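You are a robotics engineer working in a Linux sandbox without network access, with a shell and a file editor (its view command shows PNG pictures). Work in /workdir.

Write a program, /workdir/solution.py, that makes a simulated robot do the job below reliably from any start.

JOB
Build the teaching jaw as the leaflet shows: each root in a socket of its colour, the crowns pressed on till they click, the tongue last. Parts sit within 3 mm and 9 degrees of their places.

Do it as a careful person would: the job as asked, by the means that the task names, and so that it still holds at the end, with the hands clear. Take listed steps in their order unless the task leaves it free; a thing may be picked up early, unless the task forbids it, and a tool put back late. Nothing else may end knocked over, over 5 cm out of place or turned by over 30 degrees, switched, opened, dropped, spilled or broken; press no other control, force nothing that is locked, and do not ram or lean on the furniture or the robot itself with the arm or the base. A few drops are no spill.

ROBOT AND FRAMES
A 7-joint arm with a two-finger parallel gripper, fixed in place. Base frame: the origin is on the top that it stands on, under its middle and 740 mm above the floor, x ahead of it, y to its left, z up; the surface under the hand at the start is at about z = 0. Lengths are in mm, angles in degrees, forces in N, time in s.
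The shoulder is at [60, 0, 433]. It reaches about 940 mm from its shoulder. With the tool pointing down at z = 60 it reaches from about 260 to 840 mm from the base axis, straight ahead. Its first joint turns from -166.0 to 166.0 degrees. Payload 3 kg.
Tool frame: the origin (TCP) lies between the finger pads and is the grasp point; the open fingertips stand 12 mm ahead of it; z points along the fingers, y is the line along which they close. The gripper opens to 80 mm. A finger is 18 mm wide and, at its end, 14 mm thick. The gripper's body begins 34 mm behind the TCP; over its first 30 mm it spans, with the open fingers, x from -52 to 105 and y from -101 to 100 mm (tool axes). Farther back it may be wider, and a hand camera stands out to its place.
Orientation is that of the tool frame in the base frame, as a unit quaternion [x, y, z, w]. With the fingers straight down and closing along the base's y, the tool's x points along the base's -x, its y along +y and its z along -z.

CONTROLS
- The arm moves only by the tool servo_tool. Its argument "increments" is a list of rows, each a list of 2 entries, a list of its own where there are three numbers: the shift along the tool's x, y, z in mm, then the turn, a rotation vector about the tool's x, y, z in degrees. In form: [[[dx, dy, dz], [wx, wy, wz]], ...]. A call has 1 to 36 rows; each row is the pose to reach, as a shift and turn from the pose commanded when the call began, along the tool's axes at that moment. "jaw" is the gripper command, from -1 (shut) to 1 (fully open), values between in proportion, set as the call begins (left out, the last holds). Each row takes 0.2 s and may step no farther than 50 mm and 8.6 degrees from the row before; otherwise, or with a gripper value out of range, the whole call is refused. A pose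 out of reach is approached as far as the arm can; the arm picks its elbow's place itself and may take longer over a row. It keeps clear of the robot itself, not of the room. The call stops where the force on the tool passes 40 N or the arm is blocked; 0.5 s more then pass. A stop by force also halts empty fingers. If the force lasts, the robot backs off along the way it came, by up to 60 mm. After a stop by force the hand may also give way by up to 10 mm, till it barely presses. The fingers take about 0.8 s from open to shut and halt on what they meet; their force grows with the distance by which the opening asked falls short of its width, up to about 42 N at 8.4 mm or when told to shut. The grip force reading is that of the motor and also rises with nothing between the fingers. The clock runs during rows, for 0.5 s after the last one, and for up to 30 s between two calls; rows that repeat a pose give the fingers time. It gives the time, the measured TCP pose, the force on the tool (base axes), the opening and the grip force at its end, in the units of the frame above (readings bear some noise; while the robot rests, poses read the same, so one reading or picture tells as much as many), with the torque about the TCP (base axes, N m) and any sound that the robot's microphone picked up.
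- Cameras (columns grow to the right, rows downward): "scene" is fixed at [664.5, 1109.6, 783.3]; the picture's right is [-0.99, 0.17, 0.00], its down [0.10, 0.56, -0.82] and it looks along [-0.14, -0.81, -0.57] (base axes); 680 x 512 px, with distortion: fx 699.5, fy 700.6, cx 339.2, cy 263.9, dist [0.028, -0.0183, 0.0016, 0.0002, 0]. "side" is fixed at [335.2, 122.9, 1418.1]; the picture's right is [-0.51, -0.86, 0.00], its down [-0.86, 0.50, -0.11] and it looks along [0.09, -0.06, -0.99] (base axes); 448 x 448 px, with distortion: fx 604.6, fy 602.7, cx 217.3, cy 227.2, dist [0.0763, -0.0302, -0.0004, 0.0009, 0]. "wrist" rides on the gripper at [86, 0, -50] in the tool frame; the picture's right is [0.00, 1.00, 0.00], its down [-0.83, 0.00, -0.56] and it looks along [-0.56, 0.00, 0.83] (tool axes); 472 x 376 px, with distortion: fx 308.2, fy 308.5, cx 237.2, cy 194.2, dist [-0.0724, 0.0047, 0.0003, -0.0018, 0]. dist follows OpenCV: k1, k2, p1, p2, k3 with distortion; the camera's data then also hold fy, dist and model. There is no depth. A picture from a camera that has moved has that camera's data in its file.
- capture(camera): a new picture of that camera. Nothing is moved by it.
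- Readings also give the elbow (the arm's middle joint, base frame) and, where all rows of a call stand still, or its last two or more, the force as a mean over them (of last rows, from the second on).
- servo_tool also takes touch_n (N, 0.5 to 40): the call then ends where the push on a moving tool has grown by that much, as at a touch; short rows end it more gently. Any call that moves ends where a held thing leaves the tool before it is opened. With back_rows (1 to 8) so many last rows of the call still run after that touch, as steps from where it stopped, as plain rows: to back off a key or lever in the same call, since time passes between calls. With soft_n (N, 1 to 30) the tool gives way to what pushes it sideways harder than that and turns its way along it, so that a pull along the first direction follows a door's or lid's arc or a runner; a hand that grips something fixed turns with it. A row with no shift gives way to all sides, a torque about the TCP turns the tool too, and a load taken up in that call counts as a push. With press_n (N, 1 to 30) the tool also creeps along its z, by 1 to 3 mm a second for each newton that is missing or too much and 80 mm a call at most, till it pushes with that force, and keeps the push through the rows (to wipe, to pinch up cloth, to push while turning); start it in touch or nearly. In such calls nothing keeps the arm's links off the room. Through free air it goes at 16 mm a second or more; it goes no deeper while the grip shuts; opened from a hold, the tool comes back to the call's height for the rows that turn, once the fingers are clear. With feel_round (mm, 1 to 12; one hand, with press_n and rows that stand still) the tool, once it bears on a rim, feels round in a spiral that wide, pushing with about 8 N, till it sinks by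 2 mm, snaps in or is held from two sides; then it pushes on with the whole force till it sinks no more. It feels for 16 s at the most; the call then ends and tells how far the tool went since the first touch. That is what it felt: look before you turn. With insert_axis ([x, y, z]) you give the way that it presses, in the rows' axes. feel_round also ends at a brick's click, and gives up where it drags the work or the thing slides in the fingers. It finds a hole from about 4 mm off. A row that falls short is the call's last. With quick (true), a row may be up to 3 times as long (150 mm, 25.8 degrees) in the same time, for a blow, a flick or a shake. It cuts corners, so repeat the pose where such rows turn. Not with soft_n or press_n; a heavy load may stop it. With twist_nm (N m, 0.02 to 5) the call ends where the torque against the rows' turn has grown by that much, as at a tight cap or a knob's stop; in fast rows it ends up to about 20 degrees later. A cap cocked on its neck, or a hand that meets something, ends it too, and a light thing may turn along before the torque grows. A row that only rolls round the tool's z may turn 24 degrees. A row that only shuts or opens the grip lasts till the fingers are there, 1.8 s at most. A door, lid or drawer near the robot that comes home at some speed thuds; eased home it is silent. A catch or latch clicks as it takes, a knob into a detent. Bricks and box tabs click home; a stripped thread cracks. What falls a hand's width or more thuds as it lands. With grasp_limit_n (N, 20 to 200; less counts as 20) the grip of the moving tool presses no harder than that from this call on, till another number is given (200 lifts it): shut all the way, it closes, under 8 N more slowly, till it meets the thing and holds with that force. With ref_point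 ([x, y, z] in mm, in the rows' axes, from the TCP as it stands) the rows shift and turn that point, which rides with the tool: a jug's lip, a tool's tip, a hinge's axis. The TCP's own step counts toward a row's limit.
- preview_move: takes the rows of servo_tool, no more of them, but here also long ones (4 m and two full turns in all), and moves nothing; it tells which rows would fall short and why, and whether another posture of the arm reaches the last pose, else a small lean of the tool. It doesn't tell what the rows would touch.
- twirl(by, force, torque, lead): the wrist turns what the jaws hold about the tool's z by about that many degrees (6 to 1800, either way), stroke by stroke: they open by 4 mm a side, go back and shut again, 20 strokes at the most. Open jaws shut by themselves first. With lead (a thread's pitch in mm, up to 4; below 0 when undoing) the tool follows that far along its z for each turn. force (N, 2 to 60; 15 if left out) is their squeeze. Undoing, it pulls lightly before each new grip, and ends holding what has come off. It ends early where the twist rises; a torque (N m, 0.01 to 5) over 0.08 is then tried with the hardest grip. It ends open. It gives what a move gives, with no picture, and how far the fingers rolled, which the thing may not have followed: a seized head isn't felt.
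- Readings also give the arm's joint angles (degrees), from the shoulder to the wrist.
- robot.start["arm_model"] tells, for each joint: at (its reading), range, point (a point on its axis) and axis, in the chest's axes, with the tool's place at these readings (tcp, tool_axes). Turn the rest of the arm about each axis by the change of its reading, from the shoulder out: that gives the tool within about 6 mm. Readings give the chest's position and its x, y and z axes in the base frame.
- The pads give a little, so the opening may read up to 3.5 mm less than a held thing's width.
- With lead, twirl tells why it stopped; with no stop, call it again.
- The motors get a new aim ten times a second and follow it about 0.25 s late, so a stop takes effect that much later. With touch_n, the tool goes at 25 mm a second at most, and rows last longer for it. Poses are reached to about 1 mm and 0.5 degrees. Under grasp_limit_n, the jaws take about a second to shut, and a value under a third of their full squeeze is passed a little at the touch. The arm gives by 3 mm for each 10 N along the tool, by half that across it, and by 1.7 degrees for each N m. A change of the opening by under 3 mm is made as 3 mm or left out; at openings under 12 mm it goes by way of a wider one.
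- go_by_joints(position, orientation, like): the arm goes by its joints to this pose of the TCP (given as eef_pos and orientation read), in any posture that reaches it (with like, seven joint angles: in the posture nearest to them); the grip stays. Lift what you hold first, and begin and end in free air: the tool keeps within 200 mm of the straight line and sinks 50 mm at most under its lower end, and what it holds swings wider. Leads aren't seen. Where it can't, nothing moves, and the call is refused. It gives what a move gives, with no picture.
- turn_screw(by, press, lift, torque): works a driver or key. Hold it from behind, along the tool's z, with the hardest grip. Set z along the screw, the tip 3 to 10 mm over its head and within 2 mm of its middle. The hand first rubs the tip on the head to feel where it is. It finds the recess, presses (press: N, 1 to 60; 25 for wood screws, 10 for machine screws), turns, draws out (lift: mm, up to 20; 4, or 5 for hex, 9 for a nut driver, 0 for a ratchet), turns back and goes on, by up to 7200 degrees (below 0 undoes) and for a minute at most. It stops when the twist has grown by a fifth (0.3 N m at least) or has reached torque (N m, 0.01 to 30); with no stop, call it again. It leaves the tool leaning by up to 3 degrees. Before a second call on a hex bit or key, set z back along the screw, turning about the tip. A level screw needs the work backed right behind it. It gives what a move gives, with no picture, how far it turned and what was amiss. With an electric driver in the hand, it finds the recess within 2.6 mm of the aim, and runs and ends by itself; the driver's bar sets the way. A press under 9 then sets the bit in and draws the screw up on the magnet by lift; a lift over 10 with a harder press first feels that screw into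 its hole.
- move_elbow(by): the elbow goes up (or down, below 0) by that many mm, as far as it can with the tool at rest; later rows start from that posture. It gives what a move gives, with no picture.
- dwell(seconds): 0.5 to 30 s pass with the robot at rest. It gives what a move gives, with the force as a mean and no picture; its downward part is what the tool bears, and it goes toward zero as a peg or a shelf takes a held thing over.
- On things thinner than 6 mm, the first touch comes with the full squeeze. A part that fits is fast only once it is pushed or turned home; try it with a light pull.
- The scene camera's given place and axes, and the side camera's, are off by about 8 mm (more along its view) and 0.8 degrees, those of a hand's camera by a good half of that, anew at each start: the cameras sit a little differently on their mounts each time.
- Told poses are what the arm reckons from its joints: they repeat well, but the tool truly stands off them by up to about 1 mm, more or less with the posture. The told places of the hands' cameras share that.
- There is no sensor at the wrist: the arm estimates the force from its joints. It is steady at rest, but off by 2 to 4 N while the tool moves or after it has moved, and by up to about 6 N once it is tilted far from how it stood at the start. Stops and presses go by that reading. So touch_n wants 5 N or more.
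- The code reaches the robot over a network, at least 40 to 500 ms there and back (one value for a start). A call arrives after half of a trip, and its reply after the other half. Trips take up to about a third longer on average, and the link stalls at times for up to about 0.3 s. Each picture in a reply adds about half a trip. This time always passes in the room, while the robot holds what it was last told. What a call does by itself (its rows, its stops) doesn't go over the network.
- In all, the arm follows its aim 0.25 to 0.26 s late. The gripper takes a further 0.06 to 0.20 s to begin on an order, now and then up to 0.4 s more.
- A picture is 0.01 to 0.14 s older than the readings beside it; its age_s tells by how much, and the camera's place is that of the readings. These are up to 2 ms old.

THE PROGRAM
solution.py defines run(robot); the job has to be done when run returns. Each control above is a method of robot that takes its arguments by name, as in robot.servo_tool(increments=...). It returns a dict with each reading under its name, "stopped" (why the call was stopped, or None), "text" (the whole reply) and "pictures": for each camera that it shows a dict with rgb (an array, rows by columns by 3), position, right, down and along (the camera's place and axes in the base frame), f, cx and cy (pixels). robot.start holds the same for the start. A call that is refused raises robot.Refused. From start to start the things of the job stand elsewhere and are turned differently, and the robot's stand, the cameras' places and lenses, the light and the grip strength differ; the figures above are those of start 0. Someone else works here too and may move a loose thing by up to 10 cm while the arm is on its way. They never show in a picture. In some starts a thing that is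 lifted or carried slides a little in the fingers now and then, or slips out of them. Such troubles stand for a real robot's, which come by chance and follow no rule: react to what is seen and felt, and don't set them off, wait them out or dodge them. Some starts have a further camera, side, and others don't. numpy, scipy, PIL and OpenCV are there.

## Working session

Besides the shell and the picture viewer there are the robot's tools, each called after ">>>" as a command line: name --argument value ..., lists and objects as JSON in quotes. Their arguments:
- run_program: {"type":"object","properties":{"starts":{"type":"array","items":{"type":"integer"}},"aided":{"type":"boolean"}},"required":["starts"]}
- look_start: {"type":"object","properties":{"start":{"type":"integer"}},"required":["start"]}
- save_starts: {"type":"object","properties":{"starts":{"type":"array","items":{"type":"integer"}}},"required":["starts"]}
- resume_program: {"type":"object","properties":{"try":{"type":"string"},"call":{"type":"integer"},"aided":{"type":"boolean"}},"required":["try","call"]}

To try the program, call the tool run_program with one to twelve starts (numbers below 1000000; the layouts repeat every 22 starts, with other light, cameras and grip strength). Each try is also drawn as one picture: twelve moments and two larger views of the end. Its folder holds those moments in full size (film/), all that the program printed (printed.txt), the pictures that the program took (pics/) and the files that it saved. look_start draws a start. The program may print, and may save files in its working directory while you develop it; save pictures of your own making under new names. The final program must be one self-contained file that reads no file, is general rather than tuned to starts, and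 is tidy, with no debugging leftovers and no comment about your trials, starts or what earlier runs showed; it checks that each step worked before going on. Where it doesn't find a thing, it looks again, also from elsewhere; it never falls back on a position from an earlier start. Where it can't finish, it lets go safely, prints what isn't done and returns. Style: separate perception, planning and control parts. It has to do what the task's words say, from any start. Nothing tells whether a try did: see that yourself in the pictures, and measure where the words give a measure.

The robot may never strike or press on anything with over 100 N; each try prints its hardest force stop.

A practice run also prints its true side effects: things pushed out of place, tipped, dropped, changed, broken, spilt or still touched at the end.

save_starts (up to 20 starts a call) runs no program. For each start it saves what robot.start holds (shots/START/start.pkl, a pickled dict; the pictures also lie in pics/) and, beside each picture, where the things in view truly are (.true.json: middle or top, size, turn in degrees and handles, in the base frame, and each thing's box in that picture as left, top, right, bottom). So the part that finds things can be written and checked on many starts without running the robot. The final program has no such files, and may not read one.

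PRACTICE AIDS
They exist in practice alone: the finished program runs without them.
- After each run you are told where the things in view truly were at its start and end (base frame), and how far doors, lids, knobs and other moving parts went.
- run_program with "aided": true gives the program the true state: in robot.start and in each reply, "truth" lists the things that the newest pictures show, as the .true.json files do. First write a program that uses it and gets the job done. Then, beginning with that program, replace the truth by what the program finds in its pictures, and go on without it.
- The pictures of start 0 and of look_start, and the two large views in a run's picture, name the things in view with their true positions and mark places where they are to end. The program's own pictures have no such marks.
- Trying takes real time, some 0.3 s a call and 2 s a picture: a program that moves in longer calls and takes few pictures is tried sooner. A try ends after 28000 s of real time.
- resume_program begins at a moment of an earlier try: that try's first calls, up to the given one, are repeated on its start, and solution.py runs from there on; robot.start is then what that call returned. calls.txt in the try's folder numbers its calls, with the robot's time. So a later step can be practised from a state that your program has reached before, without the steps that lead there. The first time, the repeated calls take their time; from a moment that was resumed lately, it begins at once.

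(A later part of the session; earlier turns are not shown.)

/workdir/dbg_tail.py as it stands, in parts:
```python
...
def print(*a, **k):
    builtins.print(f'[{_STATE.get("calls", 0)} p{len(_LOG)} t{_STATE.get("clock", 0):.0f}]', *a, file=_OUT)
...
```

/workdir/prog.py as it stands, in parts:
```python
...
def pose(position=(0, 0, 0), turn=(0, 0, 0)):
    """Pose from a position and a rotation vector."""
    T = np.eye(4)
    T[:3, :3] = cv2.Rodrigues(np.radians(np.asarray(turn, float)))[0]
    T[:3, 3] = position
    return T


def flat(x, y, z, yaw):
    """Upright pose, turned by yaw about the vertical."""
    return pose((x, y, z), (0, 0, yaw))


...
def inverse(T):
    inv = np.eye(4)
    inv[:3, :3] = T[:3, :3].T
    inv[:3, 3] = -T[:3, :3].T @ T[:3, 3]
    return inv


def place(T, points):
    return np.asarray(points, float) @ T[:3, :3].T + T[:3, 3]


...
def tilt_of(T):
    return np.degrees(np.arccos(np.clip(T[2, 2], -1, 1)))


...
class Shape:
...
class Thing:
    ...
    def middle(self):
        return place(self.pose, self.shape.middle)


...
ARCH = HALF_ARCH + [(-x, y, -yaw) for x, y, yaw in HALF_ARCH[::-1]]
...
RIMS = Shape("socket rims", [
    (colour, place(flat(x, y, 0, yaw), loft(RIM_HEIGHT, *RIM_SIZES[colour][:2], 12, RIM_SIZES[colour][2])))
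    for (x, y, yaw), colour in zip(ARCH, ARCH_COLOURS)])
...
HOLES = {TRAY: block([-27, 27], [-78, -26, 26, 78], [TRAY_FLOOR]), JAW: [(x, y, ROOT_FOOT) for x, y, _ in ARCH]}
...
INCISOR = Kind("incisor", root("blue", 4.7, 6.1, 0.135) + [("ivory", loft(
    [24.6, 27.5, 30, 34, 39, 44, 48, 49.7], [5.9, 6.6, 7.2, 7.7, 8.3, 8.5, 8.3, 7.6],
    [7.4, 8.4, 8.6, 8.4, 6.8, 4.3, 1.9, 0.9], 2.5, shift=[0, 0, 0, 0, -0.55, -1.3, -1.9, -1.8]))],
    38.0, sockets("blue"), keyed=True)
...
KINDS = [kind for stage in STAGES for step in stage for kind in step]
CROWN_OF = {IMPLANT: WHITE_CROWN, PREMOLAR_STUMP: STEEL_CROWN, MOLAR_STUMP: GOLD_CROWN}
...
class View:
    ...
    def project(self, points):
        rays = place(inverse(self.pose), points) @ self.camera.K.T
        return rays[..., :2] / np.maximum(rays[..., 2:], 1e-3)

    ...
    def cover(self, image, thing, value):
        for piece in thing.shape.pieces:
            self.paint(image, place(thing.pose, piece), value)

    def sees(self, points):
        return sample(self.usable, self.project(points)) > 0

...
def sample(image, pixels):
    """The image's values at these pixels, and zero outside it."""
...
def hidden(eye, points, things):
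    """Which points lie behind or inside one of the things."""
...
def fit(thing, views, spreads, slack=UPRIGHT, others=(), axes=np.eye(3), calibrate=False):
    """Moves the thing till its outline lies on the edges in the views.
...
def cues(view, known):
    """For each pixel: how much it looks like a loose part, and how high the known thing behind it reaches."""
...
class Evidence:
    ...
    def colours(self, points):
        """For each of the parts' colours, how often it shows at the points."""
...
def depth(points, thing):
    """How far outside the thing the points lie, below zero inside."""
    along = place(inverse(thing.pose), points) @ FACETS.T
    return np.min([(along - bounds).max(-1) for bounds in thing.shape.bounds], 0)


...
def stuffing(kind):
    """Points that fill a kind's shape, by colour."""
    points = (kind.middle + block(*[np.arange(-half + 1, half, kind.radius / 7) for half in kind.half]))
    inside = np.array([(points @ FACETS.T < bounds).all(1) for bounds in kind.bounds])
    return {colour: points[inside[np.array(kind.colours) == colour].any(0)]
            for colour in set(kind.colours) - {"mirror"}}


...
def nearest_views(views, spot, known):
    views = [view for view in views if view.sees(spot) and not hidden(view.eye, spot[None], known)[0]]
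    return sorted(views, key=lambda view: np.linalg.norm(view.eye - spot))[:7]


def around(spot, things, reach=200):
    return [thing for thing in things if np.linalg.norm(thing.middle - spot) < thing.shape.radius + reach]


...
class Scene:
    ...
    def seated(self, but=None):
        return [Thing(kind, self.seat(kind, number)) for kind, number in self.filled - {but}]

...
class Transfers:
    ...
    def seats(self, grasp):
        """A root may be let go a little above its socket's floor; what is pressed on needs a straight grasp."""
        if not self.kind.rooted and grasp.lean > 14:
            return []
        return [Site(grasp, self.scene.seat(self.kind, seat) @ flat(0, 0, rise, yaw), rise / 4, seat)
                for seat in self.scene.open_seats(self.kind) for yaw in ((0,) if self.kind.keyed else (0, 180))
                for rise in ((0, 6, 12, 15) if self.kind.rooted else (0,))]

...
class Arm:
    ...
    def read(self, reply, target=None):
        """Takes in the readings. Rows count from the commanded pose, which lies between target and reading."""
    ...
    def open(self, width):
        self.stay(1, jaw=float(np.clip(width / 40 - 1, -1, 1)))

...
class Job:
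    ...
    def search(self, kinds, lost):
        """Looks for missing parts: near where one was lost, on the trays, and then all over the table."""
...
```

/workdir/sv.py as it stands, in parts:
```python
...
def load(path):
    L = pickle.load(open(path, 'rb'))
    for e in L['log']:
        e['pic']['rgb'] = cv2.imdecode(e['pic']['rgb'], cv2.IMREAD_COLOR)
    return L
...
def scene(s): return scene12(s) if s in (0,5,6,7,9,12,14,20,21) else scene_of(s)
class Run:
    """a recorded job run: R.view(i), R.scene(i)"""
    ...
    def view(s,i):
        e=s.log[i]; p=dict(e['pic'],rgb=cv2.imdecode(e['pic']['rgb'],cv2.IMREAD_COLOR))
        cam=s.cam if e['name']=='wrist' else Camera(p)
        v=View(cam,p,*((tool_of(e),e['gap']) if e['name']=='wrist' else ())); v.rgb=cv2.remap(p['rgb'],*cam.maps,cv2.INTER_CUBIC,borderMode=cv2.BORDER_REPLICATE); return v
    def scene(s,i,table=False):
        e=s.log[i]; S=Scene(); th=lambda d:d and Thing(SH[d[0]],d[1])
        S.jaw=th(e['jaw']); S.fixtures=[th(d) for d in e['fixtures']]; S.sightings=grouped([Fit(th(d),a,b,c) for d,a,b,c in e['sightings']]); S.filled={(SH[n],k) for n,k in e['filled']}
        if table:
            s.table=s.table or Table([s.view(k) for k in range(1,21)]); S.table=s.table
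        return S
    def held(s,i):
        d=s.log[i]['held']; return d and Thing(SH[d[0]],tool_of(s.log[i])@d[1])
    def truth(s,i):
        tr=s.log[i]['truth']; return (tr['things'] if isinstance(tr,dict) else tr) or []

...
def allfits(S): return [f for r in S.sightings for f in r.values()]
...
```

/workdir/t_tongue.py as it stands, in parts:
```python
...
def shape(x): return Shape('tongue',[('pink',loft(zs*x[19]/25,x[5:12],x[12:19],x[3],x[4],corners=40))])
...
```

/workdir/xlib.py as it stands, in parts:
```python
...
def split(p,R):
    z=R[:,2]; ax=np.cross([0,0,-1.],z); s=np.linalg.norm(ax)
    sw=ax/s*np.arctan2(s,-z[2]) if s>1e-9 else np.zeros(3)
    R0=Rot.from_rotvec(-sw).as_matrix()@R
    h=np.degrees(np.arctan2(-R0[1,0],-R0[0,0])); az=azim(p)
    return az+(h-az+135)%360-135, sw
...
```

View /workdir/v/a.png

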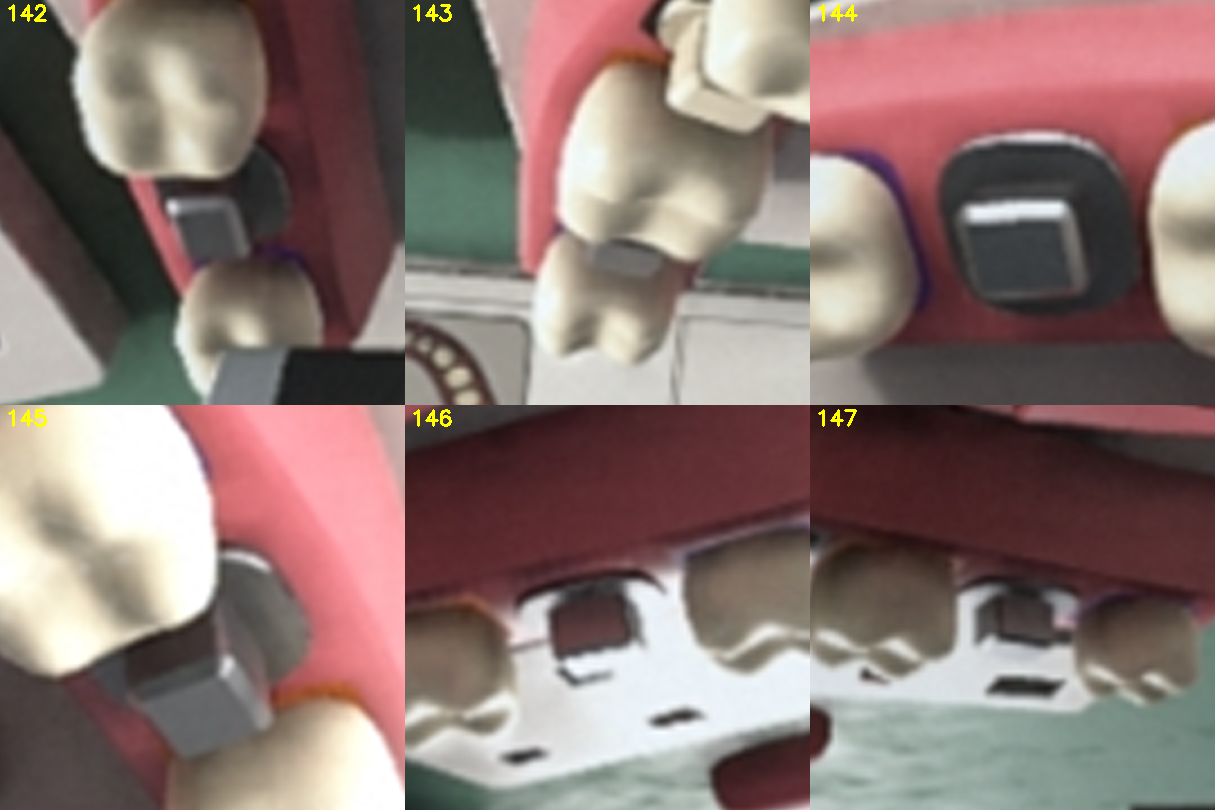

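```bash
cd /workdir && cat > t_tmp.py <<'E'
from sv import *
R=Run('018_start31')
print({x['name'] for i in range(len(R.log)) for x in R.truth(i)})
print(R.truth(5)[1])
E
OMP_NUM_THREADS=1 python3 t_tmp.py; sed -n 1,135p src/10_shapes.py; sed -n 143,157p src/10_shapes.py
```

```text
{'model premolar', 'model wisdom tooth', 'model canine', 'model molar', 'model incisor', 'model molar stump', 'model implant', 'model premolar stump', 'teaching jaw'}
{'name': 'model incisor', 'centre': [255.0, -38.0, 29.0], 'size': [17.0, 17.0, 50.0], 'yaw': -135.0, 'tilt': 0, 'foot_top_z': [4.0, 54.0]}

# ======================================================================================
# The kit: every thing is a set of convex pieces, each of one colour
# ======================================================================================

FACETS = unit(np.array([d for d in itertools.product((-1, 0, 1), repeat=3) if any(d)]
                       + [(x, y, 0) for x in (-2, -1, 1, 2) for y in (-2, -1, 1, 2) if abs(x) != abs(y)]
                       + [(0, -3 ** 0.5, 1), (0, 3 ** 0.5, -1)], float))
ROOT_FOOT, RIM_HEIGHT, TRAY_HEIGHT, TRAY_FLOOR = 18.0, 42.6, 16.0, 4.0


class Shape:
    def __init__(self, name, pieces):
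        self.name = name
        self.colours = [colour for colour, _ in pieces]
        self.pieces = [corners for _, corners in pieces]
        self.bounds = np.array([(corners @ FACETS.T).max(0) for corners in self.pieces])
        self.corners = np.vstack(self.pieces)
        low, high = self.corners.min(0), self.corners.max(0)
        self.middle, self.half = (low + high) / 2, (high - low) / 2
        self.radius = np.linalg.norm(self.corners - self.middle, axis=1).max()


class Kind(Shape):
    """A part to be fitted: how high it is held, where it goes, and whether it goes in one way round only."""

    def __init__(self, name, pieces, grip, places, foot=ROOT_FOOT, keyed=False):
        super().__init__(name, pieces)
        self.grip, self.keyed = grip, keyed
        self.seats = [flat(x, y, foot, yaw) for x, y, yaw in places]
        self.rooted = foot == ROOT_FOOT


@dataclass(eq=False)
class Thing:
    shape: Shape
    pose: np.ndarray

    @property
    def middle(self):
        return place(self.pose, self.shape.middle)


def loft(z, x, y, power=2.0, taper=0.0, shift=0.0, corners=32):
    """Corners of a body through level rings, given their heights and half sizes; a high power squares them."""
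    angle = (np.arange(corners) + 0.5) * 2 * np.pi / corners
    u, v = (np.sign(w) * np.abs(w) ** (2 / power) for w in (np.cos(angle), np.sin(angle)))
    z, x, y, shift = (column[:, None] for column in np.broadcast_arrays(np.atleast_1d(z), x, y, shift))
    return np.stack([u * (x - taper * v * y), shift + v * y, z + 0 * u], -1).reshape(-1, 3)


def block(x, y, z):
    return lattice(x, y, z).reshape(-1, 3).astype(float)


def root(colour, x, y, taper=0.0):
    inset = np.array([2.5, 1.2, 0, 0])
    return [(colour, loft([0, 2.4, 7, 24.6], x - inset, y - inset, 14, taper, corners=16))]


def cusps(colour, x, y, base, top, size):
    heights = [base, (base + 3 * top) / 4, top]
    hill = loft(heights, size[0] * np.array([1, 0.52, 0.18]), size[1] * np.array([1, 0.52, 0.18]), corners=12)
    return [(colour, hill + (dx, dy, 0)) for dx in sorted({-x, x}) for dy in (-y, y)]


def crown(colours, z, x, y, power, hills):
    """A crown's side, and its top with the cusps, which on metal looks unlike the side."""
    side, top = colours
    cap = loft([z[-1], z[-1] + 1], [x[-1], x[-1] - 0.4], [y[-1], y[-1] - 0.4], power)
    return [(side, loft(z, x, y, power)), (top, cap)] + cusps(top, *hills)


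def stump(colour, collar, power, peg):
    return [(colour, loft([24.6, 27], *collar, power)),
            (colour, loft([27, 36.8, 38.5], peg[0] - np.array([0, 0, 1.1]), peg[1] - np.array([0, 0, 1.1]), 14,
                          corners=16))]


# The sockets along the arch: place (x, y, yaw) in the jaw's frame, colour, and half sizes and taper of the rim.
HALF_ARCH = [(-92.4, 54.6, -80.2), (-86.2, 23.2, -77.7), (-78.0, -9.7, -73.2), (-68.8, -36.5, -66.8),
             (-58.5, -57.3, -59.0), (-44.8, -75.05, -43.6), (-27.8, -86.3, -24.1), (-9.5, -91.25, -7.55)]
ARCH = HALF_ARCH + [(-x, y, -yaw) for x, y, yaw in HALF_ARCH[::-1]]
ARCH_COLOURS = ("purple orange red yellow yellow green blue blue "
                "blue blue green yellow black orange metal purple").split()
RIM_SIZES = {"blue": (8.0, 9.85, 0.13), "green": (9.4, 11.55, 0.13), "yellow": (10.45, 12.45, 0),
             "black": (9.7, 11.3, 0), "orange": (15.15, 13.4, 0), "red": (14.95, 13.3, 0),
             "metal": (12.0, 10.45, 0), "purple": (13.3, 11.7, 0)}


def sockets(colour):
    return [spot for spot, its in zip(ARCH, ARCH_COLOURS) if its == colour]


def gum():
    spots = [(-95.9, 75.0, -81)] + ARCH + [(95.9, 75.0, 81)]
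    widths = np.array([21, 22.1, 23.7, 23.5, 21.2, 20.4, 19.2, 17.7, 17.5])
    slices = [place(flat(x, y, 0, yaw), loft([12, 34.5, 42.3], 0, width - np.array([0, 2.4, 4.5]), 14, corners=8))
              for (x, y, yaw), width in zip(spots, np.r_[widths, widths[::-1]])]
    return [("pink", np.vstack(pair)) for pair in zip(slices, slices[1:])]


RIMS = Shape("socket rims", [
    (colour, place(flat(x, y, 0, yaw), loft(RIM_HEIGHT, *RIM_SIZES[colour][:2], 12, RIM_SIZES[colour][2])))
    for (x, y, yaw), colour in zip(ARCH, ARCH_COLOURS)])
JAW = Shape("jaw", [("grey", loft([0, 12], 119.4, 115.2, 15, shift=-2.6, corners=48)),
                    ("pink", loft([12, 27, 30], [24.1, 25.3, 22.8], [44.6, 45.9, 43.4], 2.6, shift=21.2)),
                    ("pink", loft([30, 39], 7, 20.4, 40, 0.105, 21, corners=8))] + gum())
TRAY = Shape("tray", [("grey", loft([0, TRAY_HEIGHT], 54.7, 106.3, 20, corners=48))])
HOLES = {TRAY: block([-27, 27], [-78, -26, 26, 78], [TRAY_FLOOR]), JAW: [(x, y, ROOT_FOOT) for x, y, _ in ARCH]}
LEAFLET = Shape("leaflet", [("paper", place(pose((0, 0, 1), (-30, 0, 0)), block([-211, 211], [0, 2], [0, 298]))),
                            ("paper", block([-211, 211], [0, 193], [0, 3]))])
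GLOVE_BOX = Shape("glove box", [("navy", block([-110, 110], [-57.5, 57.5], [0, 56]))])
JAR = Shape("jar", [("green", loft([0, 41], 31, 31))])
BYSTANDERS = [LEAFLET, GLOVE_BOX, JAR]
STAND = Shape("stand", [("black", block([-205, 150], [-130, 220], [65, 105])),
                        ("paper", loft([0, 70], 122, 122)), ("paper", loft([100, 350], 90, 90) + (60, 0, 0)),
                        ("navy", loft([100, 1200], 40, 40) + (-150, 170, 0))])

INCISOR = Kind("incisor", root("blue", 4.7, 6.1, 0.135) + [("ivory", loft(
    [24.6, 27.5, 30, 34, 39, 44, 48, 49.7], [5.9, 6.6, 7.2, 7.7, 8.3, 8.5, 8.3, 7.6],
    [7.4, 8.4, 8.6, 8.4, 6.8, 4.3, 1.9, 0.9], 2.5, shift=[0, 0, 0, 0, -0.55, -1.3, -1.9, -1.8]))],
    38.0, sockets("blue"), keyed=True)
CANINE = Kind("canine", root("green", 5.9, 7.75, 0.13) + [("ivory", loft(
    [24.6, 27.5, 30, 35, 40, 44, 48, 51, 52.4], [7.3, 8.0, 8.6, 9.7, 10.1, 9.3, 6.6, 3.1, 0.5],
    [9.3, 10.25, 10.55, 10.3, 8.9, 6.9, 4.5, 2.5, 1.0], 2.45, shift=[0, 0, 0, 0, -0.3, -0.8, -1.3, -1.6, -1.9]))],
    38.0, sockets("green"), keyed=True)
PREMOLAR = Kind("premolar", root("yellow", 7.05, 8.45) + [("ivory", loft(
    [24.5, 27.5, 31, 36, 41, 44.1], [9.15, 9.96, 10.4, 10.6, 10.4, 9.6], [10.5, 11.4, 11.9, 12.1, 11.9, 11.6], 2.43))]
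    + cusps("ivory", 0, 7.2, 44.3, 48, (7.9, 5.4)), 39.0, sockets("yellow"))
MOLAR = Kind("molar", root("orange", 11.45, 9.8) + [("ivory", loft(
    [24.6, 27.6, 30.5, 35, 39, 42.3], [14.05, 15.05, 15.5, 15.8, 15.6, 15.2], [13.15, 14.2, 14.6, 14.85, 14.65, 14.1],
    3.1))] + cusps("ivory", 7.3, 7.0, 42.6, 46.5, (7.2, 7.0)), 39.0, sockets("orange"))
WISDOM = Kind("wisdom tooth", root("purple", 9.55, 8.05) + [("ivory", loft(
    [24.5, 27.5, 30, 34, 38, 40], [12.25, 13.4, 13.8, 13.9, 13.7, 13.4], [11.4, 12.45, 12.9, 13.0, 12.8, 12.45],
                   41.0, sockets("red"))
WHITE_CROWN = Kind("white crown", crown(
    ("white", "white"), [0, 3, 7, 11, 13.8], [14.1, 15.3, 15.8, 15.6, 15.25], [13.2, 14.3, 14.8, 14.6, 14.25], 3.1,
    (7.3, 7.0, 15, 18.2, (7.2, 7.0))), 14.5, sockets("metal"), 45.3)
STEEL_CROWN = Kind("steel crown", crown(
    ("mirror", "metal"), [0, 3, 8, 14.7], [9.2, 10.0, 10.4, 9.95], [10.5, 11.4, 11.9, 11.15], 2.5,
    (0, 6.75, 15.7, 20, (7.55, 4.9))), 14.5, sockets("black"), 45.3)
GOLD_CROWN = Kind("gold crown", crown(
    ("olive", "gold"), [0, 3, 7, 13.8], [13.6, 14.7, 15.1, 15.2], [12.8, 13.9, 14.3, 14.2], 3.0,
    (7.3, 6.8, 14.8, 18, (6.95, 6.45))), 14.5, sockets("red"), 45.3)
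TONGUE = Kind("tongue", [("pink", loft([0, 2, 10, 15.2, 19.2, 22.7, 25.3], [22.6, 24.6, 24.8, 23.7, 21.1, 14.5, 6],
                                       [47.1, 49.7, 49.8, 48, 44.4, 35.1, 20], 2.48, -0.072, corners=40))],
              15.0, [(0, 21.2, 0)], 30.0, keyed=True)

# The leaflet's steps, in three stages: the roots, the crowns and the tongue.
```

```bash
cd /workdir && cat > t_phantom.py <<'E'
"""collect features of new fits (true / phantom) from logged runs -> v/ph_RUN.pkl"""
from sv import *
def solid_depth(points,thing):
    d=depth(points,thing); loc=place(inverse(thing.pose),points)
    if thing.shape in HOLES:
        H=np.array(HOLES[thing.shape]); miss=np.abs(loc[:,None,:2]-H[:,:2]).max(2).min(1)
        d=np.maximum(d,np.minimum(13-miss,loc[:,2]-H[0,2]))
    return d
def feats(f,views,known,maps):
    th=f.thing; pts=place(th.pose,np.vstack(list(stuffing(th.shape).values())))
    pen=min([solid_depth(place(th.pose,th.shape.corners),o).min() for o in known if o.shape in HOLES])
    inside=np.mean(np.min([solid_depth(pts,o) for o in known if o.shape in HOLES],0)<-2)
    votes=tot=0; per=[]
    for v,m in zip(views,maps):
        ok=v.sees(pts)&~hidden(v.eye,pts,around(th.middle,known))
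        if ok.sum()<0.15*len(pts): continue
        px=v.project(pts[ok]); odd,h=sample(m,px).T
        per.append(odd.mean())
    return dict(pen=pen,inside=inside,odd=np.mean(per) if per else 0,nv=len(per))
for name in sys.argv[1:]:
    R=Run(name); out=[]; seen=set(); truths=[]
    for i in range(1,len(R.log)):
        truths=truths[-60:]+[t for t in R.truth(i-1)]
        S=R.scene(i); new=[f for f in allfits(S) if (k:=(f.thing.shape.name,*f.thing.middle.round(2))) not in seen and not seen.add(k) and f.support<1]
        new=[f for f in new if f.thing.shape.name in ('implant','white crown','steel crown') or f.score<0.2]
        if not new: continue
        j=i-1
        while j>0 and len(R.log[j-1]['sightings'])==len(R.log[i-1]['sightings']) and all(np.allclose(a[0][1],b[0][1]) for a,b in zip(R.log[j-1]['sightings'],R.log[i-1]['sightings'])) and i-j<26: j-=1
        idx=[k for k in range(j,i) if R.log[k]['name']=='wrist' and R.log[k]['held'] is None]
        if len(idx)<20: idx=idx[-4:]
        V={k:R.view(k) for k in idx}; M={}; known=S.standing
        for f in new:
            vs=nearest_views(list(V.values()),f.thing.middle,known)
            for v in vs:
                if id(v) not in M: M[id(v)]=cues(v,known)
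            d=feats(f,vs,known,[M[id(v)] for v in vs])
            tr=[t for k in idx for t in R.truth(k) if t['name']=='model '+f.thing.shape.name]
            miss=min([np.linalg.norm(np.array(t['centre'])-f.thing.middle) for t in tr],default=999)
            near=min(depth(f.thing.middle,o) for o in known if o.shape in HOLES)
            out.append(dict(run=name,i=i,idx=idx,kind=f.thing.shape.name,pose=f.thing.pose,middle=f.thing.middle,tilt=tilt_of(f.thing.pose),support=f.support,paint=f.paint,count=f.count,score=f.score,miss=miss,near=near,js=0,**d))
    pickle.dump(out,open(f'v/ph_{name}.pkl','wb'))
E
export OMP_NUM_THREADS=1; (time python3 t_phantom.py 018_start{31,28,32,35,27,34}) 2>&1 | tail -5 & (python3 t_phantom.py 018_start{42,37,38,39,40,41}) 2>&1 | tail -5; wait
cat > t_ph2.py <<'E'
import pickle,glob,numpy as np
A=[d for f in sorted(glob.glob('v/ph_*.pkl')) for d in pickle.load(open(f,'rb'))]
I=[d for d in A if d['kind']=='implant']
p=lambda d:print(d['run'][-2:],d['i'],d['middle'].round(),f"tilt{d['tilt']:.0f} s{d['support']:.2f} p{d['paint']:.2f} n{d['count']} ={d['score']:.2f} pen{d['pen']:.0f} in{d['inside']:.2f} odd{d['odd']:.2f} nv{d['nv']} near{d['near']:.0f}")
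print('TRUE'); [p(d) for d in I if d['miss']<8]
F=[d for d in I if d['miss']>=8]; print('PHANTOM',len(F),'not sunk',sum(d['pen']>-5 for d in F))
[p(d) for d in sorted(F,key=lambda d:-d['score']) if d['pen']>-5][:0]
E
python3 t_ph2.py | head -100
```

```text
real	1m11.868s
user	1m8.861s
sys	0m0.578s
TRUE
27 27 [848. 163.  19.] tilt0 s0.41 p0.86 n243 =0.30 pen100 in0.00 odd0.78 nv7 near113
27 114 [849. 163.  19.] tilt0 s0.56 p0.72 n271 =0.35 pen100 in0.00 odd0.69 nv3 near114
27 119 [550. 425.  19.] tilt0 s0.47 p0.74 n270 =0.30 pen85 in0.00 odd0.73 nv3 near100
28 27 [689. 197.  23.] tilt0 s0.29 p0.89 n268 =0.22 pen-0 in0.00 odd0.31 nv7 near7
28 114 [689. 196.  23.] tilt0 s0.29 p0.89 n210 =0.22 pen0 in0.00 odd0.33 nv3 near7
31 27 [717. 360.  19.] tilt0 s0.28 p0.79 n275 =0.19 pen93 in0.00 odd0.71 nv7 near108
31 133 [718. 361.  19.] tilt0 s0.43 p0.74 n268 =0.27 pen93 in0.00 odd0.67 nv3 near108
32 27 [644. 343.  19.] tilt0 s0.34 p0.86 n251 =0.26 pen3 in0.00 odd0.68 nv7 near11
32 92 [644. 343.  19.] tilt0 s0.46 p0.81 n269 =0.32 pen3 in0.00 odd0.72 nv3 near10
32 155 [643. 343.  19.] tilt0 s0.44 p0.80 n281 =0.31 pen3 in0.00 odd0.61 nv3 near10
34 27 [719. 251.  19.] tilt0 s0.40 p0.91 n295 =0.32 pen19 in0.00 odd0.83 nv7 near32
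34 55 [719. 252.  19.] tilt0 s0.47 p0.76 n427 =0.32 pen19 in0.00 odd0.72 nv4 near32
34 75 [719. 252.  19.] tilt0 s0.42 p0.79 n193 =0.28 pen19 in0.00 odd0.80 nv3 near32
34 103 [719. 252.  19.] tilt0 s0.54 p0.80 n338 =0.38 pen20 in0.00 odd0.72 nv4 near33
34 180 [720. 252.  19.] tilt0 s0.49 p0.80 n302 =0.35 pen20 in0.00 odd0.73 nv3 near32
35 27 [652. 285.  19.] tilt0 s0.21 p0.75 n312 =0.14 pen10 in0.00 odd0.82 nv7 near21
35 113 [653. 284.  19.] tilt0 s0.48 p0.89 n270 =0.37 pen12 in0.00 odd0.58 nv3 near22
37 27 [665. 296.  19.] tilt0 s0.40 p0.88 n284 =0.31 pen13 in0.00 odd0.79 nv7 near25
37 119 [665. 296.  19.] tilt0 s0.49 p0.71 n317 =0.31 pen14 in0.00 odd0.71 nv3 near26
38 27 [141. 685.  19.] tilt0 s0.36 p0.83 n290 =0.26 pen127 in0.00 odd0.78 nv7 near141
38 134 [140. 685.  19.] tilt0 s0.43 p0.69 n290 =0.26 pen127 in0.00 odd0.69 nv3 near142
39 27 [775. 116.  19.] tilt0 s0.30 p0.83 n307 =0.22 pen60 in0.00 odd0.85 nv7 near74
39 83 [776. 116.  19.] tilt0 s0.51 p0.83 n345 =0.38 pen61 in0.00 odd0.77 nv3 near76
39 127 [775. 117.  19.] tilt0 s0.52 p0.87 n280 =0.39 pen60 in0.00 odd0.81 nv3 near74
39 133 [775. 116.  19.] tilt0 s0.50 p0.77 n288 =0.33 pen61 in0.00 odd0.81 nv3 near75
40 27 [398. 472.  19.] tilt0 s0.31 p0.86 n320 =0.24 pen117 in0.00 odd0.88 nv7 near132
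40 80 [398. 471.  19.] tilt0 s0.43 p0.76 n295 =0.28 pen116 in0.00 odd0.73 nv4 near131
40 142 [398. 472.  19.] tilt0 s0.44 p0.73 n284 =0.28 pen117 in0.00 odd0.71 nv3 near131
41 27 [425. 314.  19.] tilt0 s0.37 p0.80 n290 =0.26 pen42 in0.00 odd0.67 nv7 near55
41 43 [425. 313.  19.] tilt0 s0.43 p0.68 n385 =0.27 pen42 in0.00 odd0.70 nv4 near55
41 56 [425. 313.  19.] tilt0 s0.47 p0.67 n315 =0.28 pen42 in0.00 odd0.62 nv4 near55
41 133 [425. 314.  19.] tilt0 s0.47 p0.68 n279 =0.28 pen42 in0.00 odd0.40 nv3 near55
42 27 [410. 391.  19.] tilt0 s0.31 p0.86 n354 =0.24 pen50 in0.00 odd0.87 nv7 near64
42 129 [410. 391.  19.] tilt0 s0.43 p0.77 n277 =0.29 pen50 in0.00 odd0.71 nv4 near65
42 279 [445. 467.  11.] tilt72 s0.29 p0.53 n336 =0.14 pen78 in0.00 odd0.71 nv7 near93
42 282 [445. 467.  11.] tilt72 s0.30 p0.35 n290 =0.09 pen78 in0.00 odd0.57 nv3 near93
PHANTOM 139 not sunk 57
31 124 [429. 111.  50.] tilt15 s0.63 p0.55 n41 =0.18 pen2 in0.00 odd0.00 nv0 near12
28 84 [ 395. -128.   35.] tilt0 s0.21 p0.90 n264 =0.17 pen0 in0.00 odd0.07 nv3 near19
28 84 [ 334. -111.   37.] tilt13 s0.22 p0.86 n192 =0.16 pen4 in0.00 odd0.06 nv3 near21
42 89 [725. 341.  19.] tilt0 s0.33 p0.59 n146 =0.15 pen84 in0.00 odd0.67 nv3 near99
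31 523 [470. 186.  24.] tilt78 s0.35 p0.78 n50 =0.15 pen-1 in0.00 odd0.33 nv3 near12
31 181 [619. 156.  29.] tilt89 s0.27 p0.63 n247 =0.15 pen-1 in0.00 odd0.37 nv3 near13
38 80 [367.  83.  35.] tilt0 s0.24 p0.73 n195 =0.15 pen0 in0.00 odd0.33 nv3 near19
38 104 [365.  81.  37.] tilt13 s0.21 p0.77 n277 =0.14 pen1 in0.00 odd0.13 nv3 near21
37 42 [246.  28.  34.] tilt87 s0.18 p0.86 n392 =0.14 pen4 in0.00 odd0.23 nv3 near18
42 137 [206. -10.  35.] tilt0 s0.23 p0.90 n73 =0.13 pen0 in0.00 odd0.26 nv3 near19
38 80 [321.  47.  35.] tilt0 s0.20 p0.91 n101 =0.13 pen0 in0.00 odd0.25 nv3 near19
40 68 [ 441. -134.   19.] tilt0 s0.31 p0.64 n74 =0.13 pen121 in0.00 odd0.00 nv0 near136
28 36 [ 334. -109.   39.] tilt12 s0.19 p0.79 n190 =0.12 pen5 in0.00 odd0.08 nv3 near23
34 95 [618.  83.  19.] tilt178 s0.28 p0.63 n90 =0.12 pen-5 in0.25 odd0.26 nv3 near0
42 48 [ 300. -101.   31.] tilt35 s0.21 p0.61 n266 =0.11 pen-4 in0.01 odd0.32 nv3 near15
31 181 [566. 206.  35.] tilt0 s0.17 p0.75 n210 =0.11 pen0 in0.00 odd0.16 nv3 near19
27 30 [476. -90.  31.] tilt0 s0.21 p0.59 n299 =0.11 pen-0 in0.00 odd0.33 nv3 near19
38 27 [-88. 127.  19.] tilt0 s0.26 p0.89 n33 =0.11 pen246 in0.00 odd0.86 nv1 near261
42 137 [217. -21.  35.] tilt0 s0.14 p0.84 n291 =0.11 pen0 in0.00 odd0.28 nv3 near19
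35 113 [603. 285.  31.] tilt0 s0.21 p0.64 n160 =0.11 pen-2 in0.00 odd0.04 nv3 near12
31 252 [514. 178.  24.] tilt79 s0.20 p0.67 n156 =0.10 pen-1 in0.00 odd0.82 nv2 near12
31 227 [505. 202.  23.] tilt98 s0.18 p0.68 n264 =0.10 pen-5 in0.01 odd0.70 nv3 near11
38 104 [327.  44.  35.] tilt0 s0.18 p0.68 n194 =0.10 pen0 in0.00 odd0.14 nv4 near19
37 60 [582. 188.  35.] tilt0 s0.17 p0.67 n361 =0.10 pen0 in0.00 odd0.12 nv3 near19
31 523 [444. 176.  31.] tilt0 s0.20 p0.65 n120 =0.10 pen-3 in0.02 odd0.40 nv2 near7
39 27 [ 63. 184.  19.] tilt0 s0.27 p0.78 n33 =0.09 pen249 in0.00 odd0.79 nv1 near264
28 114 [740. 191.  19.] tilt0 s0.18 p0.72 n109 =0.09 pen-2 in0.00 odd0.10 nv3 near6
32 27 [240. -16.  29.] tilt102 s0.13 p0.80 n295 =0.09 pen1 in0.00 odd0.15 nv7 near13
37 27 [846. 529.  19.] tilt0 s0.17 p0.75 n98 =0.09 pen304 in0.00 odd0.78 nv4 near318
28 36 [ 332. -132.   35.] tilt0 s0.14 p0.79 n213 =0.09 pen0 in0.00 odd0.18 nv3 near19
31 523 [538. 157.  31.] tilt57 s0.24 p0.61 n65 =0.09 pen-3 in0.04 odd0.58 nv2 near6
39 109 [569. 235.  35.] tilt0 s0.13 p0.78 n361 =0.09 pen0 in0.00 odd0.10 nv3 near19
38 27 [-61. 146.  19.] tilt0 s0.25 p0.87 n29 =0.09 pen219 in0.00 odd0.42 nv2 near234
28 27 [ 329. -111.   35.] tilt0 s0.13 p0.79 n255 =0.09 pen5 in0.00 odd0.20 nv7 near19
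31 120 [252. -36.  31.] tilt84 s0.17 p0.61 n258 =0.09 pen2 in0.00 odd0.20 nv3 near15
42 27 [249. -42.  29.] tilt95 s0.15 p0.67 n317 =0.09 pen-0 in0.00 odd0.23 nv7 near13
42 197 [423.  45.  65.] tilt22 s0.20 p0.56 n185 =0.09 pen3 in0.00 odd0.55 nv2 near23
31 27 [ 265. -529.   19.] tilt0 s0.17 p0.89 n54 =0.09 pen346 in0.00 odd0.83 nv2 near359
37 42 [189.  27.  35.] tilt0 s0.16 p0.66 n262 =0.09 pen0 in0.00 odd0.38 nv3 near19
31 402 [614. -32.  19.] tilt0 s0.20 p0.51 n248 =0.09 pen40 in0.00 odd0.29 nv4 near54
38 45 [179. 244.  45.] tilt95 s0.21 p0.48 n321 =0.09 pen-0 in0.00 odd0.30 nv3 near14
34 87 [352.   2.  30.] tilt92 s0.25 p0.57 n64 =0.09 pen2 in0.00 odd0.13 nv4 near16
31 181 [662. 179.  35.] tilt0 s0.12 p0.87 n288 =0.09 pen0 in0.00 odd0.05 nv3 near19
28 27 [ 331. -130.   31.] tilt76 s0.12 p0.80 n317 =0.09 pen2 in0.00 odd0.23 nv7 near15
34 75 [633.  62.  31.] tilt0 s0.17 p0.61 n245 =0.09 pen-0 in0.00 odd0.11 nv4 near19
31 36 [327.   0.  36.] tilt23 s0.24 p0.44 n213 =0.09 pen-0 in0.00 odd0.27 nv4 near20
31 526 [472. 199.  31.] tilt105 s0.21 p0.59 n94 =0.09 pen3 in0.00 odd0.36 nv3 near19
31 232 [515. 195.  21.] tilt81 s0.16 p0.62 n271 =0.08 pen-4 in0.00 odd0.58 nv4 near9
31 36 [311. -28.  35.] tilt0 s0.15 p0.67 n231 =0.08 pen0 in0.00 odd0.18 nv3 near19
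37 42 [229. -36.  35.] tilt0 s0.18 p0.51 n370 =0.08 pen0 in0.00 odd0.37 nv3 near19
32 36 [ 512. -212.   19.] tilt0 s0.20 p0.56 n103 =0.08 pen115 in0.00 odd0.00 nv1 near130
39 27 [ 78. 181.  19.] tilt0 s0.24 p0.75 n33 =0.08 pen237 in0.00 odd0.46 nv2 near252
31 239 [544. 230.  35.] tilt0 s0.15 p0.62 n267 =0.08 pen0 in0.00 odd0.17 nv4 near19
31 235 [553. 225.  35.] tilt0 s0.16 p0.57 n317 =0.08 pen0 in0.00 odd0.16 nv3 near19
42 137 [232.   4.  35.] tilt0 s0.11 p0.89 n217 =0.08 pen0 in0.00 odd0.20 nv3 near19
31 181 [593. 180.  35.] tilt0 s0.14 p0.64 n275 =0.08 pen0 in0.00 odd0.21 nv3 near19
42 27 [ 289. -107.   19.] tilt0 s0.17 p0.67 n92 =0.08 pen-2 in0.12 odd0.23 nv7 near3
```

```bash
cd /workdir && cat > t_seat.py <<'E'
"""seating statistics on the logged jaw views -> v/seat_RUN.pkl"""
from sv import *
import re
for name in sys.argv[1:]:
    R=Run(name); out=[]
    lines=open(f'runs/{name}/out.txt').read().splitlines()
    groups=[(int(re.search(r' p(\d+)',l).group(1)),float(l.split()[-1])) for l in lines if 'find jaw True' in l or '] survey' in l]
    for p,js in groups[:5]:
        if p>=len(R.log): S=R.scene(p-1)
        else: S=R.scene(p)
        S.filled=R.scene(p-1).filled; V=[R.view(k) for k in range(p-6,p)]
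        if R.log[p-1]['held'] is not None:
            for k,v in zip(range(p-6,p),V): v.cover(v.usable,R.held(k),0)
        for kind in KINDS:
            for n in range(len(kind.seats)):
                if (CROWN_OF.get(kind),0) in S.filled or (n>0 and kind is INCISOR): continue
                if kind in CROWN_OF.values() and not all((k,0) in S.filled for k in CROWN_OF): continue
                seat=S.seat(kind,n); others=[S.jaw,*S.fixtures,*S.seated((kind,n))]
                fits=[fit(Thing(kind,seat@flat(0,0,rise,0)),V,[2,1.5,1],(0.7,0.7,3,2,2,2),others) for rise in (0,5,10,15,20)]
                best=max(fits,key=lambda f:f.score*(1.2 if f is fits[0] else 1))
                rim=None
                if kind.rooted:
                    k=int(np.argmin([np.hypot(x-kind.seats[n][0,3],y-kind.seats[n][1,3]) for x,y,_ in ARCH]))
                    rim=fit(Thing(Shape('rim',[(RIMS.colours[k],RIMS.pieces[k])]),S.jaw.pose),V,[1,0.8],(0.01,)*6,others); rim=(rim.support,rim.paint,rim.count)
                out.append(dict(run=name,p=p,js=js,kind=kind.name,there=(kind,n) in S.filled,s=best.support,paint=best.paint,n=best.count,proud=best.thing.pose[2,3]-seat[2,3],s0=fits[0].support,rim=rim))
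    pickle.dump(out,open(f'v/seat_{name}.pkl','wb'))
E
export OMP_NUM_THREADS=1; (time python3 t_seat.py 018_start{31,28,32,35,27,34}) 2>&1 | tail -5 & (python3 t_seat.py 018_start{42,37,38,39,40,41}) 2>&1 | tail -5; wait
cat > t_seat2.py <<'E'
import pickle,glob,numpy as np
np.set_printoptions(precision=2,suppress=True)
A=[d for f in sorted(glob.glob('v/seat_*.pkl')) for d in pickle.load(open(f,'rb'))]
q=lambda v:np.percentile(v,[0,10,50,90,100])
for k in dict.fromkeys(d['kind'] for d in A):
    for there in (True,False):
        B=[d for d in A if d['kind']==k and d['there']==there]
        if B: print(f'{k:15}',int(there),len(B),'s/js',q([d['s']/d['js'] for d in B]),'paint',q([d['paint'] for d in B]),'proud',q([d['proud'] for d in B])[[0,2,4]],'n',min(d['n'] for d in B))
E
python3 t_seat2.py
```

```text
real	1m51.040s
user	1m46.322s
sys	0m0.292s
incisor         1 41 s/js [1.09 1.22 1.39 1.5  1.69] paint [0.42 0.46 0.54 0.71 0.78] proud [-0.32  0.03  0.39] n 210
incisor         0 12 s/js [0.52 0.55 0.64 0.73 0.76] paint [0.17 0.19 0.26 0.3  0.3 ] proud [-0.39 -0.12  4.87] n 297
canine          1 81 s/js [1.12 1.22 1.33 1.47 1.6 ] paint [0.44 0.49 0.55 0.83 0.86] proud [-0.16  0.35  0.81] n 239
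canine          0 25 s/js [0.51 0.52 0.64 0.73 0.78] paint [0.24 0.29 0.34 0.4  0.42] proud [-0.56 -0.19  6.05] n 318
premolar        1 120 s/js [0.99 1.17 1.28 1.4  1.48] paint [0.47 0.51 0.56 0.78 0.83] proud [-0.71 -0.12  0.42] n 251
premolar        0 39 s/js [0.46 0.55 0.65 0.74 0.77] paint [0.21 0.24 0.31 0.35 0.4 ] proud [-0.2   0.39  7.83] n 353
molar           1 79 s/js [0.97 1.1  1.19 1.28 1.44] paint [0.42 0.56 0.66 0.73 0.78] proud [-0.44  0.24  0.66] n 371
molar           0 27 s/js [0.42 0.51 0.62 0.73 0.78] paint [0.17 0.19 0.24 0.31 0.34] proud [0.54 1.46 9.88] n 452
wisdom tooth    1 75 s/js [1.13 1.19 1.3  1.42 1.49] paint [0.37 0.48 0.6  0.67 0.7 ] proud [-0.49  0.08  0.51] n 311
wisdom tooth    0 31 s/js [0.34 0.42 0.48 0.62 0.64] paint [0.24 0.31 0.37 0.42 0.46] proud [1.12 3.15 9.77] n 374
implant         1 13 s/js [0.8  0.88 1.   1.1  1.15] paint [0.22 0.35 0.41 0.46 0.47] proud [-0.3   0.01  0.51] n 203
implant         0 21 s/js [0.41 0.43 0.5  0.68 0.86] paint [0.17 0.17 0.26 0.31 0.45] proud [-0.26 11.03 21.23] n 231
premolar stump  1 16 s/js [1.11 1.17 1.23 1.41 1.59] paint [0.47 0.61 0.69 0.77 0.83] proud [-0.67  0.25  0.59] n 161
premolar stump  0 18 s/js [0.61 0.65 0.76 0.86 0.93] paint [0.12 0.17 0.21 0.28 0.37] proud [-0.15  0.4   8.08] n 192
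molar stump     1 15 s/js [1.39 1.42 1.51 1.6  1.62] paint [0.52 0.61 0.71 0.76 0.78] proud [-0.06  0.13  0.39] n 283
molar stump     0 19 s/js [0.4  0.61 0.74 0.9  0.91] paint [0.15 0.15 0.24 0.3  0.31] proud [ 0.38  1.17 10.17] n 294
tongue          1 9 s/js [1.21 1.22 1.24 1.28 1.3 ] paint [0.8  0.84 0.87 0.92 0.93] proud [-0.48  0.11  0.4 ] n 610
tongue          0 44 s/js [0.35 0.38 0.41 0.47 0.48] paint [0.5  0.52 0.57 0.62 0.68] proud [-4.47 -1.42  2.19] n 530
white crown     1 19 s/js [1.05 1.13 1.19 1.34 1.4 ] paint [0.66 0.71 0.75 0.79 0.8 ] proud [-0.5   0.19  0.65] n 408
white crown     0 12 s/js [0.39 0.43 0.56 0.61 0.63] paint [0.21 0.32 0.33 0.4  0.5 ] proud [-1.58 -0.35 16.3 ] n 391
steel crown     1 19 s/js [0.82 0.88 0.96 1.05 1.1 ] paint [0.63 0.67 0.71 0.75 0.77] proud [0.22 0.69 1.08] n 247
steel crown     0 12 s/js [0.37 0.39 0.45 0.51 0.53] paint [0.15 0.16 0.19 0.31 0.35] proud [-1.76 10.67 21.04] n 238
gold crown      1 19 s/js [1.04 1.11 1.17 1.25 1.31] paint [0.47 0.47 0.49 0.5  0.5 ] proud [-0.58  0.12  0.47] n 531
gold crown      0 12 s/js [0.46 0.49 0.59 0.62 0.62] paint [0.02 0.03 0.03 0.03 0.04] proud [-2.83 -2.39 -1.99] n 515
```

```bash
cd /workdir && cat >> t_seat2.py <<'E'
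print()
for k in dict.fromkeys(d['kind'] for d in A):
    f=lambda t:[d['s']/d['js']*d['paint'] for d in A if d['kind']==k and d['there']==t]
    print(f'{k:15} product present min {min(f(True)):.2f} absent max {max(f(False)):.2f}')
for d in sorted([d for d in A if d['kind']=='implant'],key=lambda d:(d['there'],d['s']/d['js'])): print(d['run'][-2:],d['p'],d['there'],f"{d['s']/d['js']:.2f} s0 {d['s0']/d['js']:.2f} paint {d['paint']:.2f} proud {d['proud']:.1f} rim",np.array(d['rim']))
E
python3 t_seat2.py | tail -47; grep -h "seating implant" runs/01[458]_start*/out.txt | awk '{n=substr($9,2)+0; if (n<100) print $7,$8,$9,$11}' | tr '\n' ';'
```

```text
incisor         product present min 0.49 absent max 0.21
canine          product present min 0.57 absent max 0.29
premolar        product present min 0.55 absent max 0.26
molar           product present min 0.49 absent max 0.21
wisdom tooth    product present min 0.45 absent max 0.27
implant         product present min 0.18 absent max 0.22
premolar stump  product present min 0.58 absent max 0.26
molar stump     product present min 0.78 absent max 0.27
tongue          product present min 1.02 absent max 0.31
white crown     product present min 0.76 absent max 0.31
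steel crown     product present min 0.54 absent max 0.13
gold crown      product present min 0.48 absent max 0.02
40 115 False 0.41 s0 0.50 paint 0.25 proud 20.9 rim [  0.41   0.36 227.  ]
31 63 False 0.42 s0 0.53 paint 0.17 proud 21.0 rim [  0.4    0.24 281.  ]
27 27 False 0.43 s0 0.42 paint 0.23 proud 20.6 rim [  0.45   0.38 289.  ]
40 27 False 0.44 s0 0.60 paint 0.23 proud 20.7 rim [  0.37   0.29 294.  ]
34 27 False 0.44 s0 0.55 paint 0.27 proud 15.4 rim [  0.43   0.36 328.  ]
32 140 False 0.45 s0 0.29 paint 0.26 proud 18.3 rim [  0.43   0.34 220.  ]
41 27 False 0.47 s0 0.63 paint 0.29 proud 21.2 rim [  0.38   0.29 272.  ]
42 279 False 0.47 s0 0.51 paint 0.45 proud 12.0 rim [  0.33   0.22 228.  ]
38 27 False 0.48 s0 0.42 paint 0.26 proud 9.0 rim [  0.4    0.43 285.  ]
42 168 False 0.49 s0 0.32 paint 0.31 proud 11.0 rim [  0.39   0.22 210.  ]
37 27 False 0.50 s0 0.66 paint 0.21 proud 20.2 rim [  0.48   0.45 331.  ]
31 27 False 0.51 s0 0.53 paint 0.17 proud 9.7 rim [  0.4    0.23 291.  ]
40 127 False 0.52 s0 0.34 paint 0.27 proud 7.1 rim [  0.33   0.29 257.  ]
42 108 False 0.56 s0 0.43 paint 0.32 proud 9.5 rim [  0.36   0.19 287.  ]
39 27 False 0.57 s0 0.64 paint 0.17 proud 10.6 rim [  0.42   0.39 297.  ]
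32 27 False 0.60 s0 0.51 paint 0.29 proud 10.0 rim [  0.43   0.29 302.  ]
28 27 False 0.61 s0 0.48 paint 0.26 proud 14.4 rim [  0.43   0.28 288.  ]
42 27 False 0.61 s0 0.52 paint 0.28 proud 6.7 rim [  0.37   0.18 288.  ]
35 27 False 0.68 s0 0.42 paint 0.31 proud 5.3 rim [  0.32   0.28 276.  ]
31 174 False 0.77 s0 0.77 paint 0.23 proud -0.3 rim [  0.21   0.47 201.  ]
31 216 False 0.86 s0 0.86 paint 0.26 proud 0.7 rim [  0.22   0.4  216.  ]
31 148 True 0.80 s0 0.80 paint 0.22 proud 0.0 rim [  0.21   0.46 200.  ]
42 291 True 0.88 s0 0.88 paint 0.44 proud 0.2 rim [  0.15   0.56 216.  ]
27 134 True 0.88 s0 0.88 paint 0.41 proud 0.5 rim [  0.14   0.61 171.  ]
35 160 True 0.91 s0 0.91 paint 0.40 proud -0.0 rim [  0.2    0.64 229.  ]
40 157 True 0.91 s0 0.91 paint 0.40 proud 0.2 rim [  0.14   0.58 218.  ]
28 129 True 1.00 s0 1.00 paint 0.43 proud -0.1 rim [  0.19   0.7  215.  ]
41 159 True 1.00 s0 1.00 paint 0.34 proud 0.3 rim [  0.17   0.58 207.  ]
39 142 True 1.01 s0 1.01 paint 0.42 proud 0.2 rim [  0.23   0.6  210.  ]
32 164 True 1.02 s0 1.02 paint 0.39 proud -0.1 rim [  0.17   0.66 241.  ]
37 134 True 1.07 s0 1.07 paint 0.47 proud 0.0 rim [  0.21   0.64 238.  ]
34 195 True 1.07 s0 1.07 paint 0.47 proud -0.2 rim [  0.16   0.66 239.  ]
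38 149 True 1.10 s0 1.10 paint 0.41 proud 0.1 rim [  0.2    0.55 192.  ]
35 151 True 1.15 s0 1.15 paint 0.38 proud -0.3 rim [  0.18   0.66 204.  ]
0.62 0.52 n58 -1.2;0.61 0.62 n61 -1.0;0.61 0.49 n54 -1.1;0.66 0.81 n59 -0.8;0.65 0.69 n62 -0.5;0.66 0.80 n61 -0.4;0.65 0.58 n52 -0.9;0.59 0.61 n68 -0.5;0.68 0.74 n64 -0.8;0.62 0.47 n49 -1.4;0.66 0.66 n65 -0.6;0.60 0.57 n65 -0.3;0.60 0.69 n58 -0.2;0.64 0.62 n63 -0.8;0.66 0.69 n62 0.1;0.54 0.68 n61 0.3;0.64 0.57 n52 -1.5;0.68 0.58 n53 -1.1;0.64 0.57 n59 -0.9;0.59 0.35 n52 -1.0;0.28 0.31 n43 0.1;0.37 0.17 n58 -1.0;0.00 0.00 n0 0.0;0.62 0.59 n64 -0.6;0.62 0.59 n72 -0.4;0.53 0.71 n61 -0.2;0.63 0.75 n72 -1.1;0.69 0.72 n52 -1.1;0.56 0.57 n62 -0.5;0.62 0.58 n63 -0.7;0.59 0.44 n60 -1.1;0.56 0.64 n62 1.1;
```

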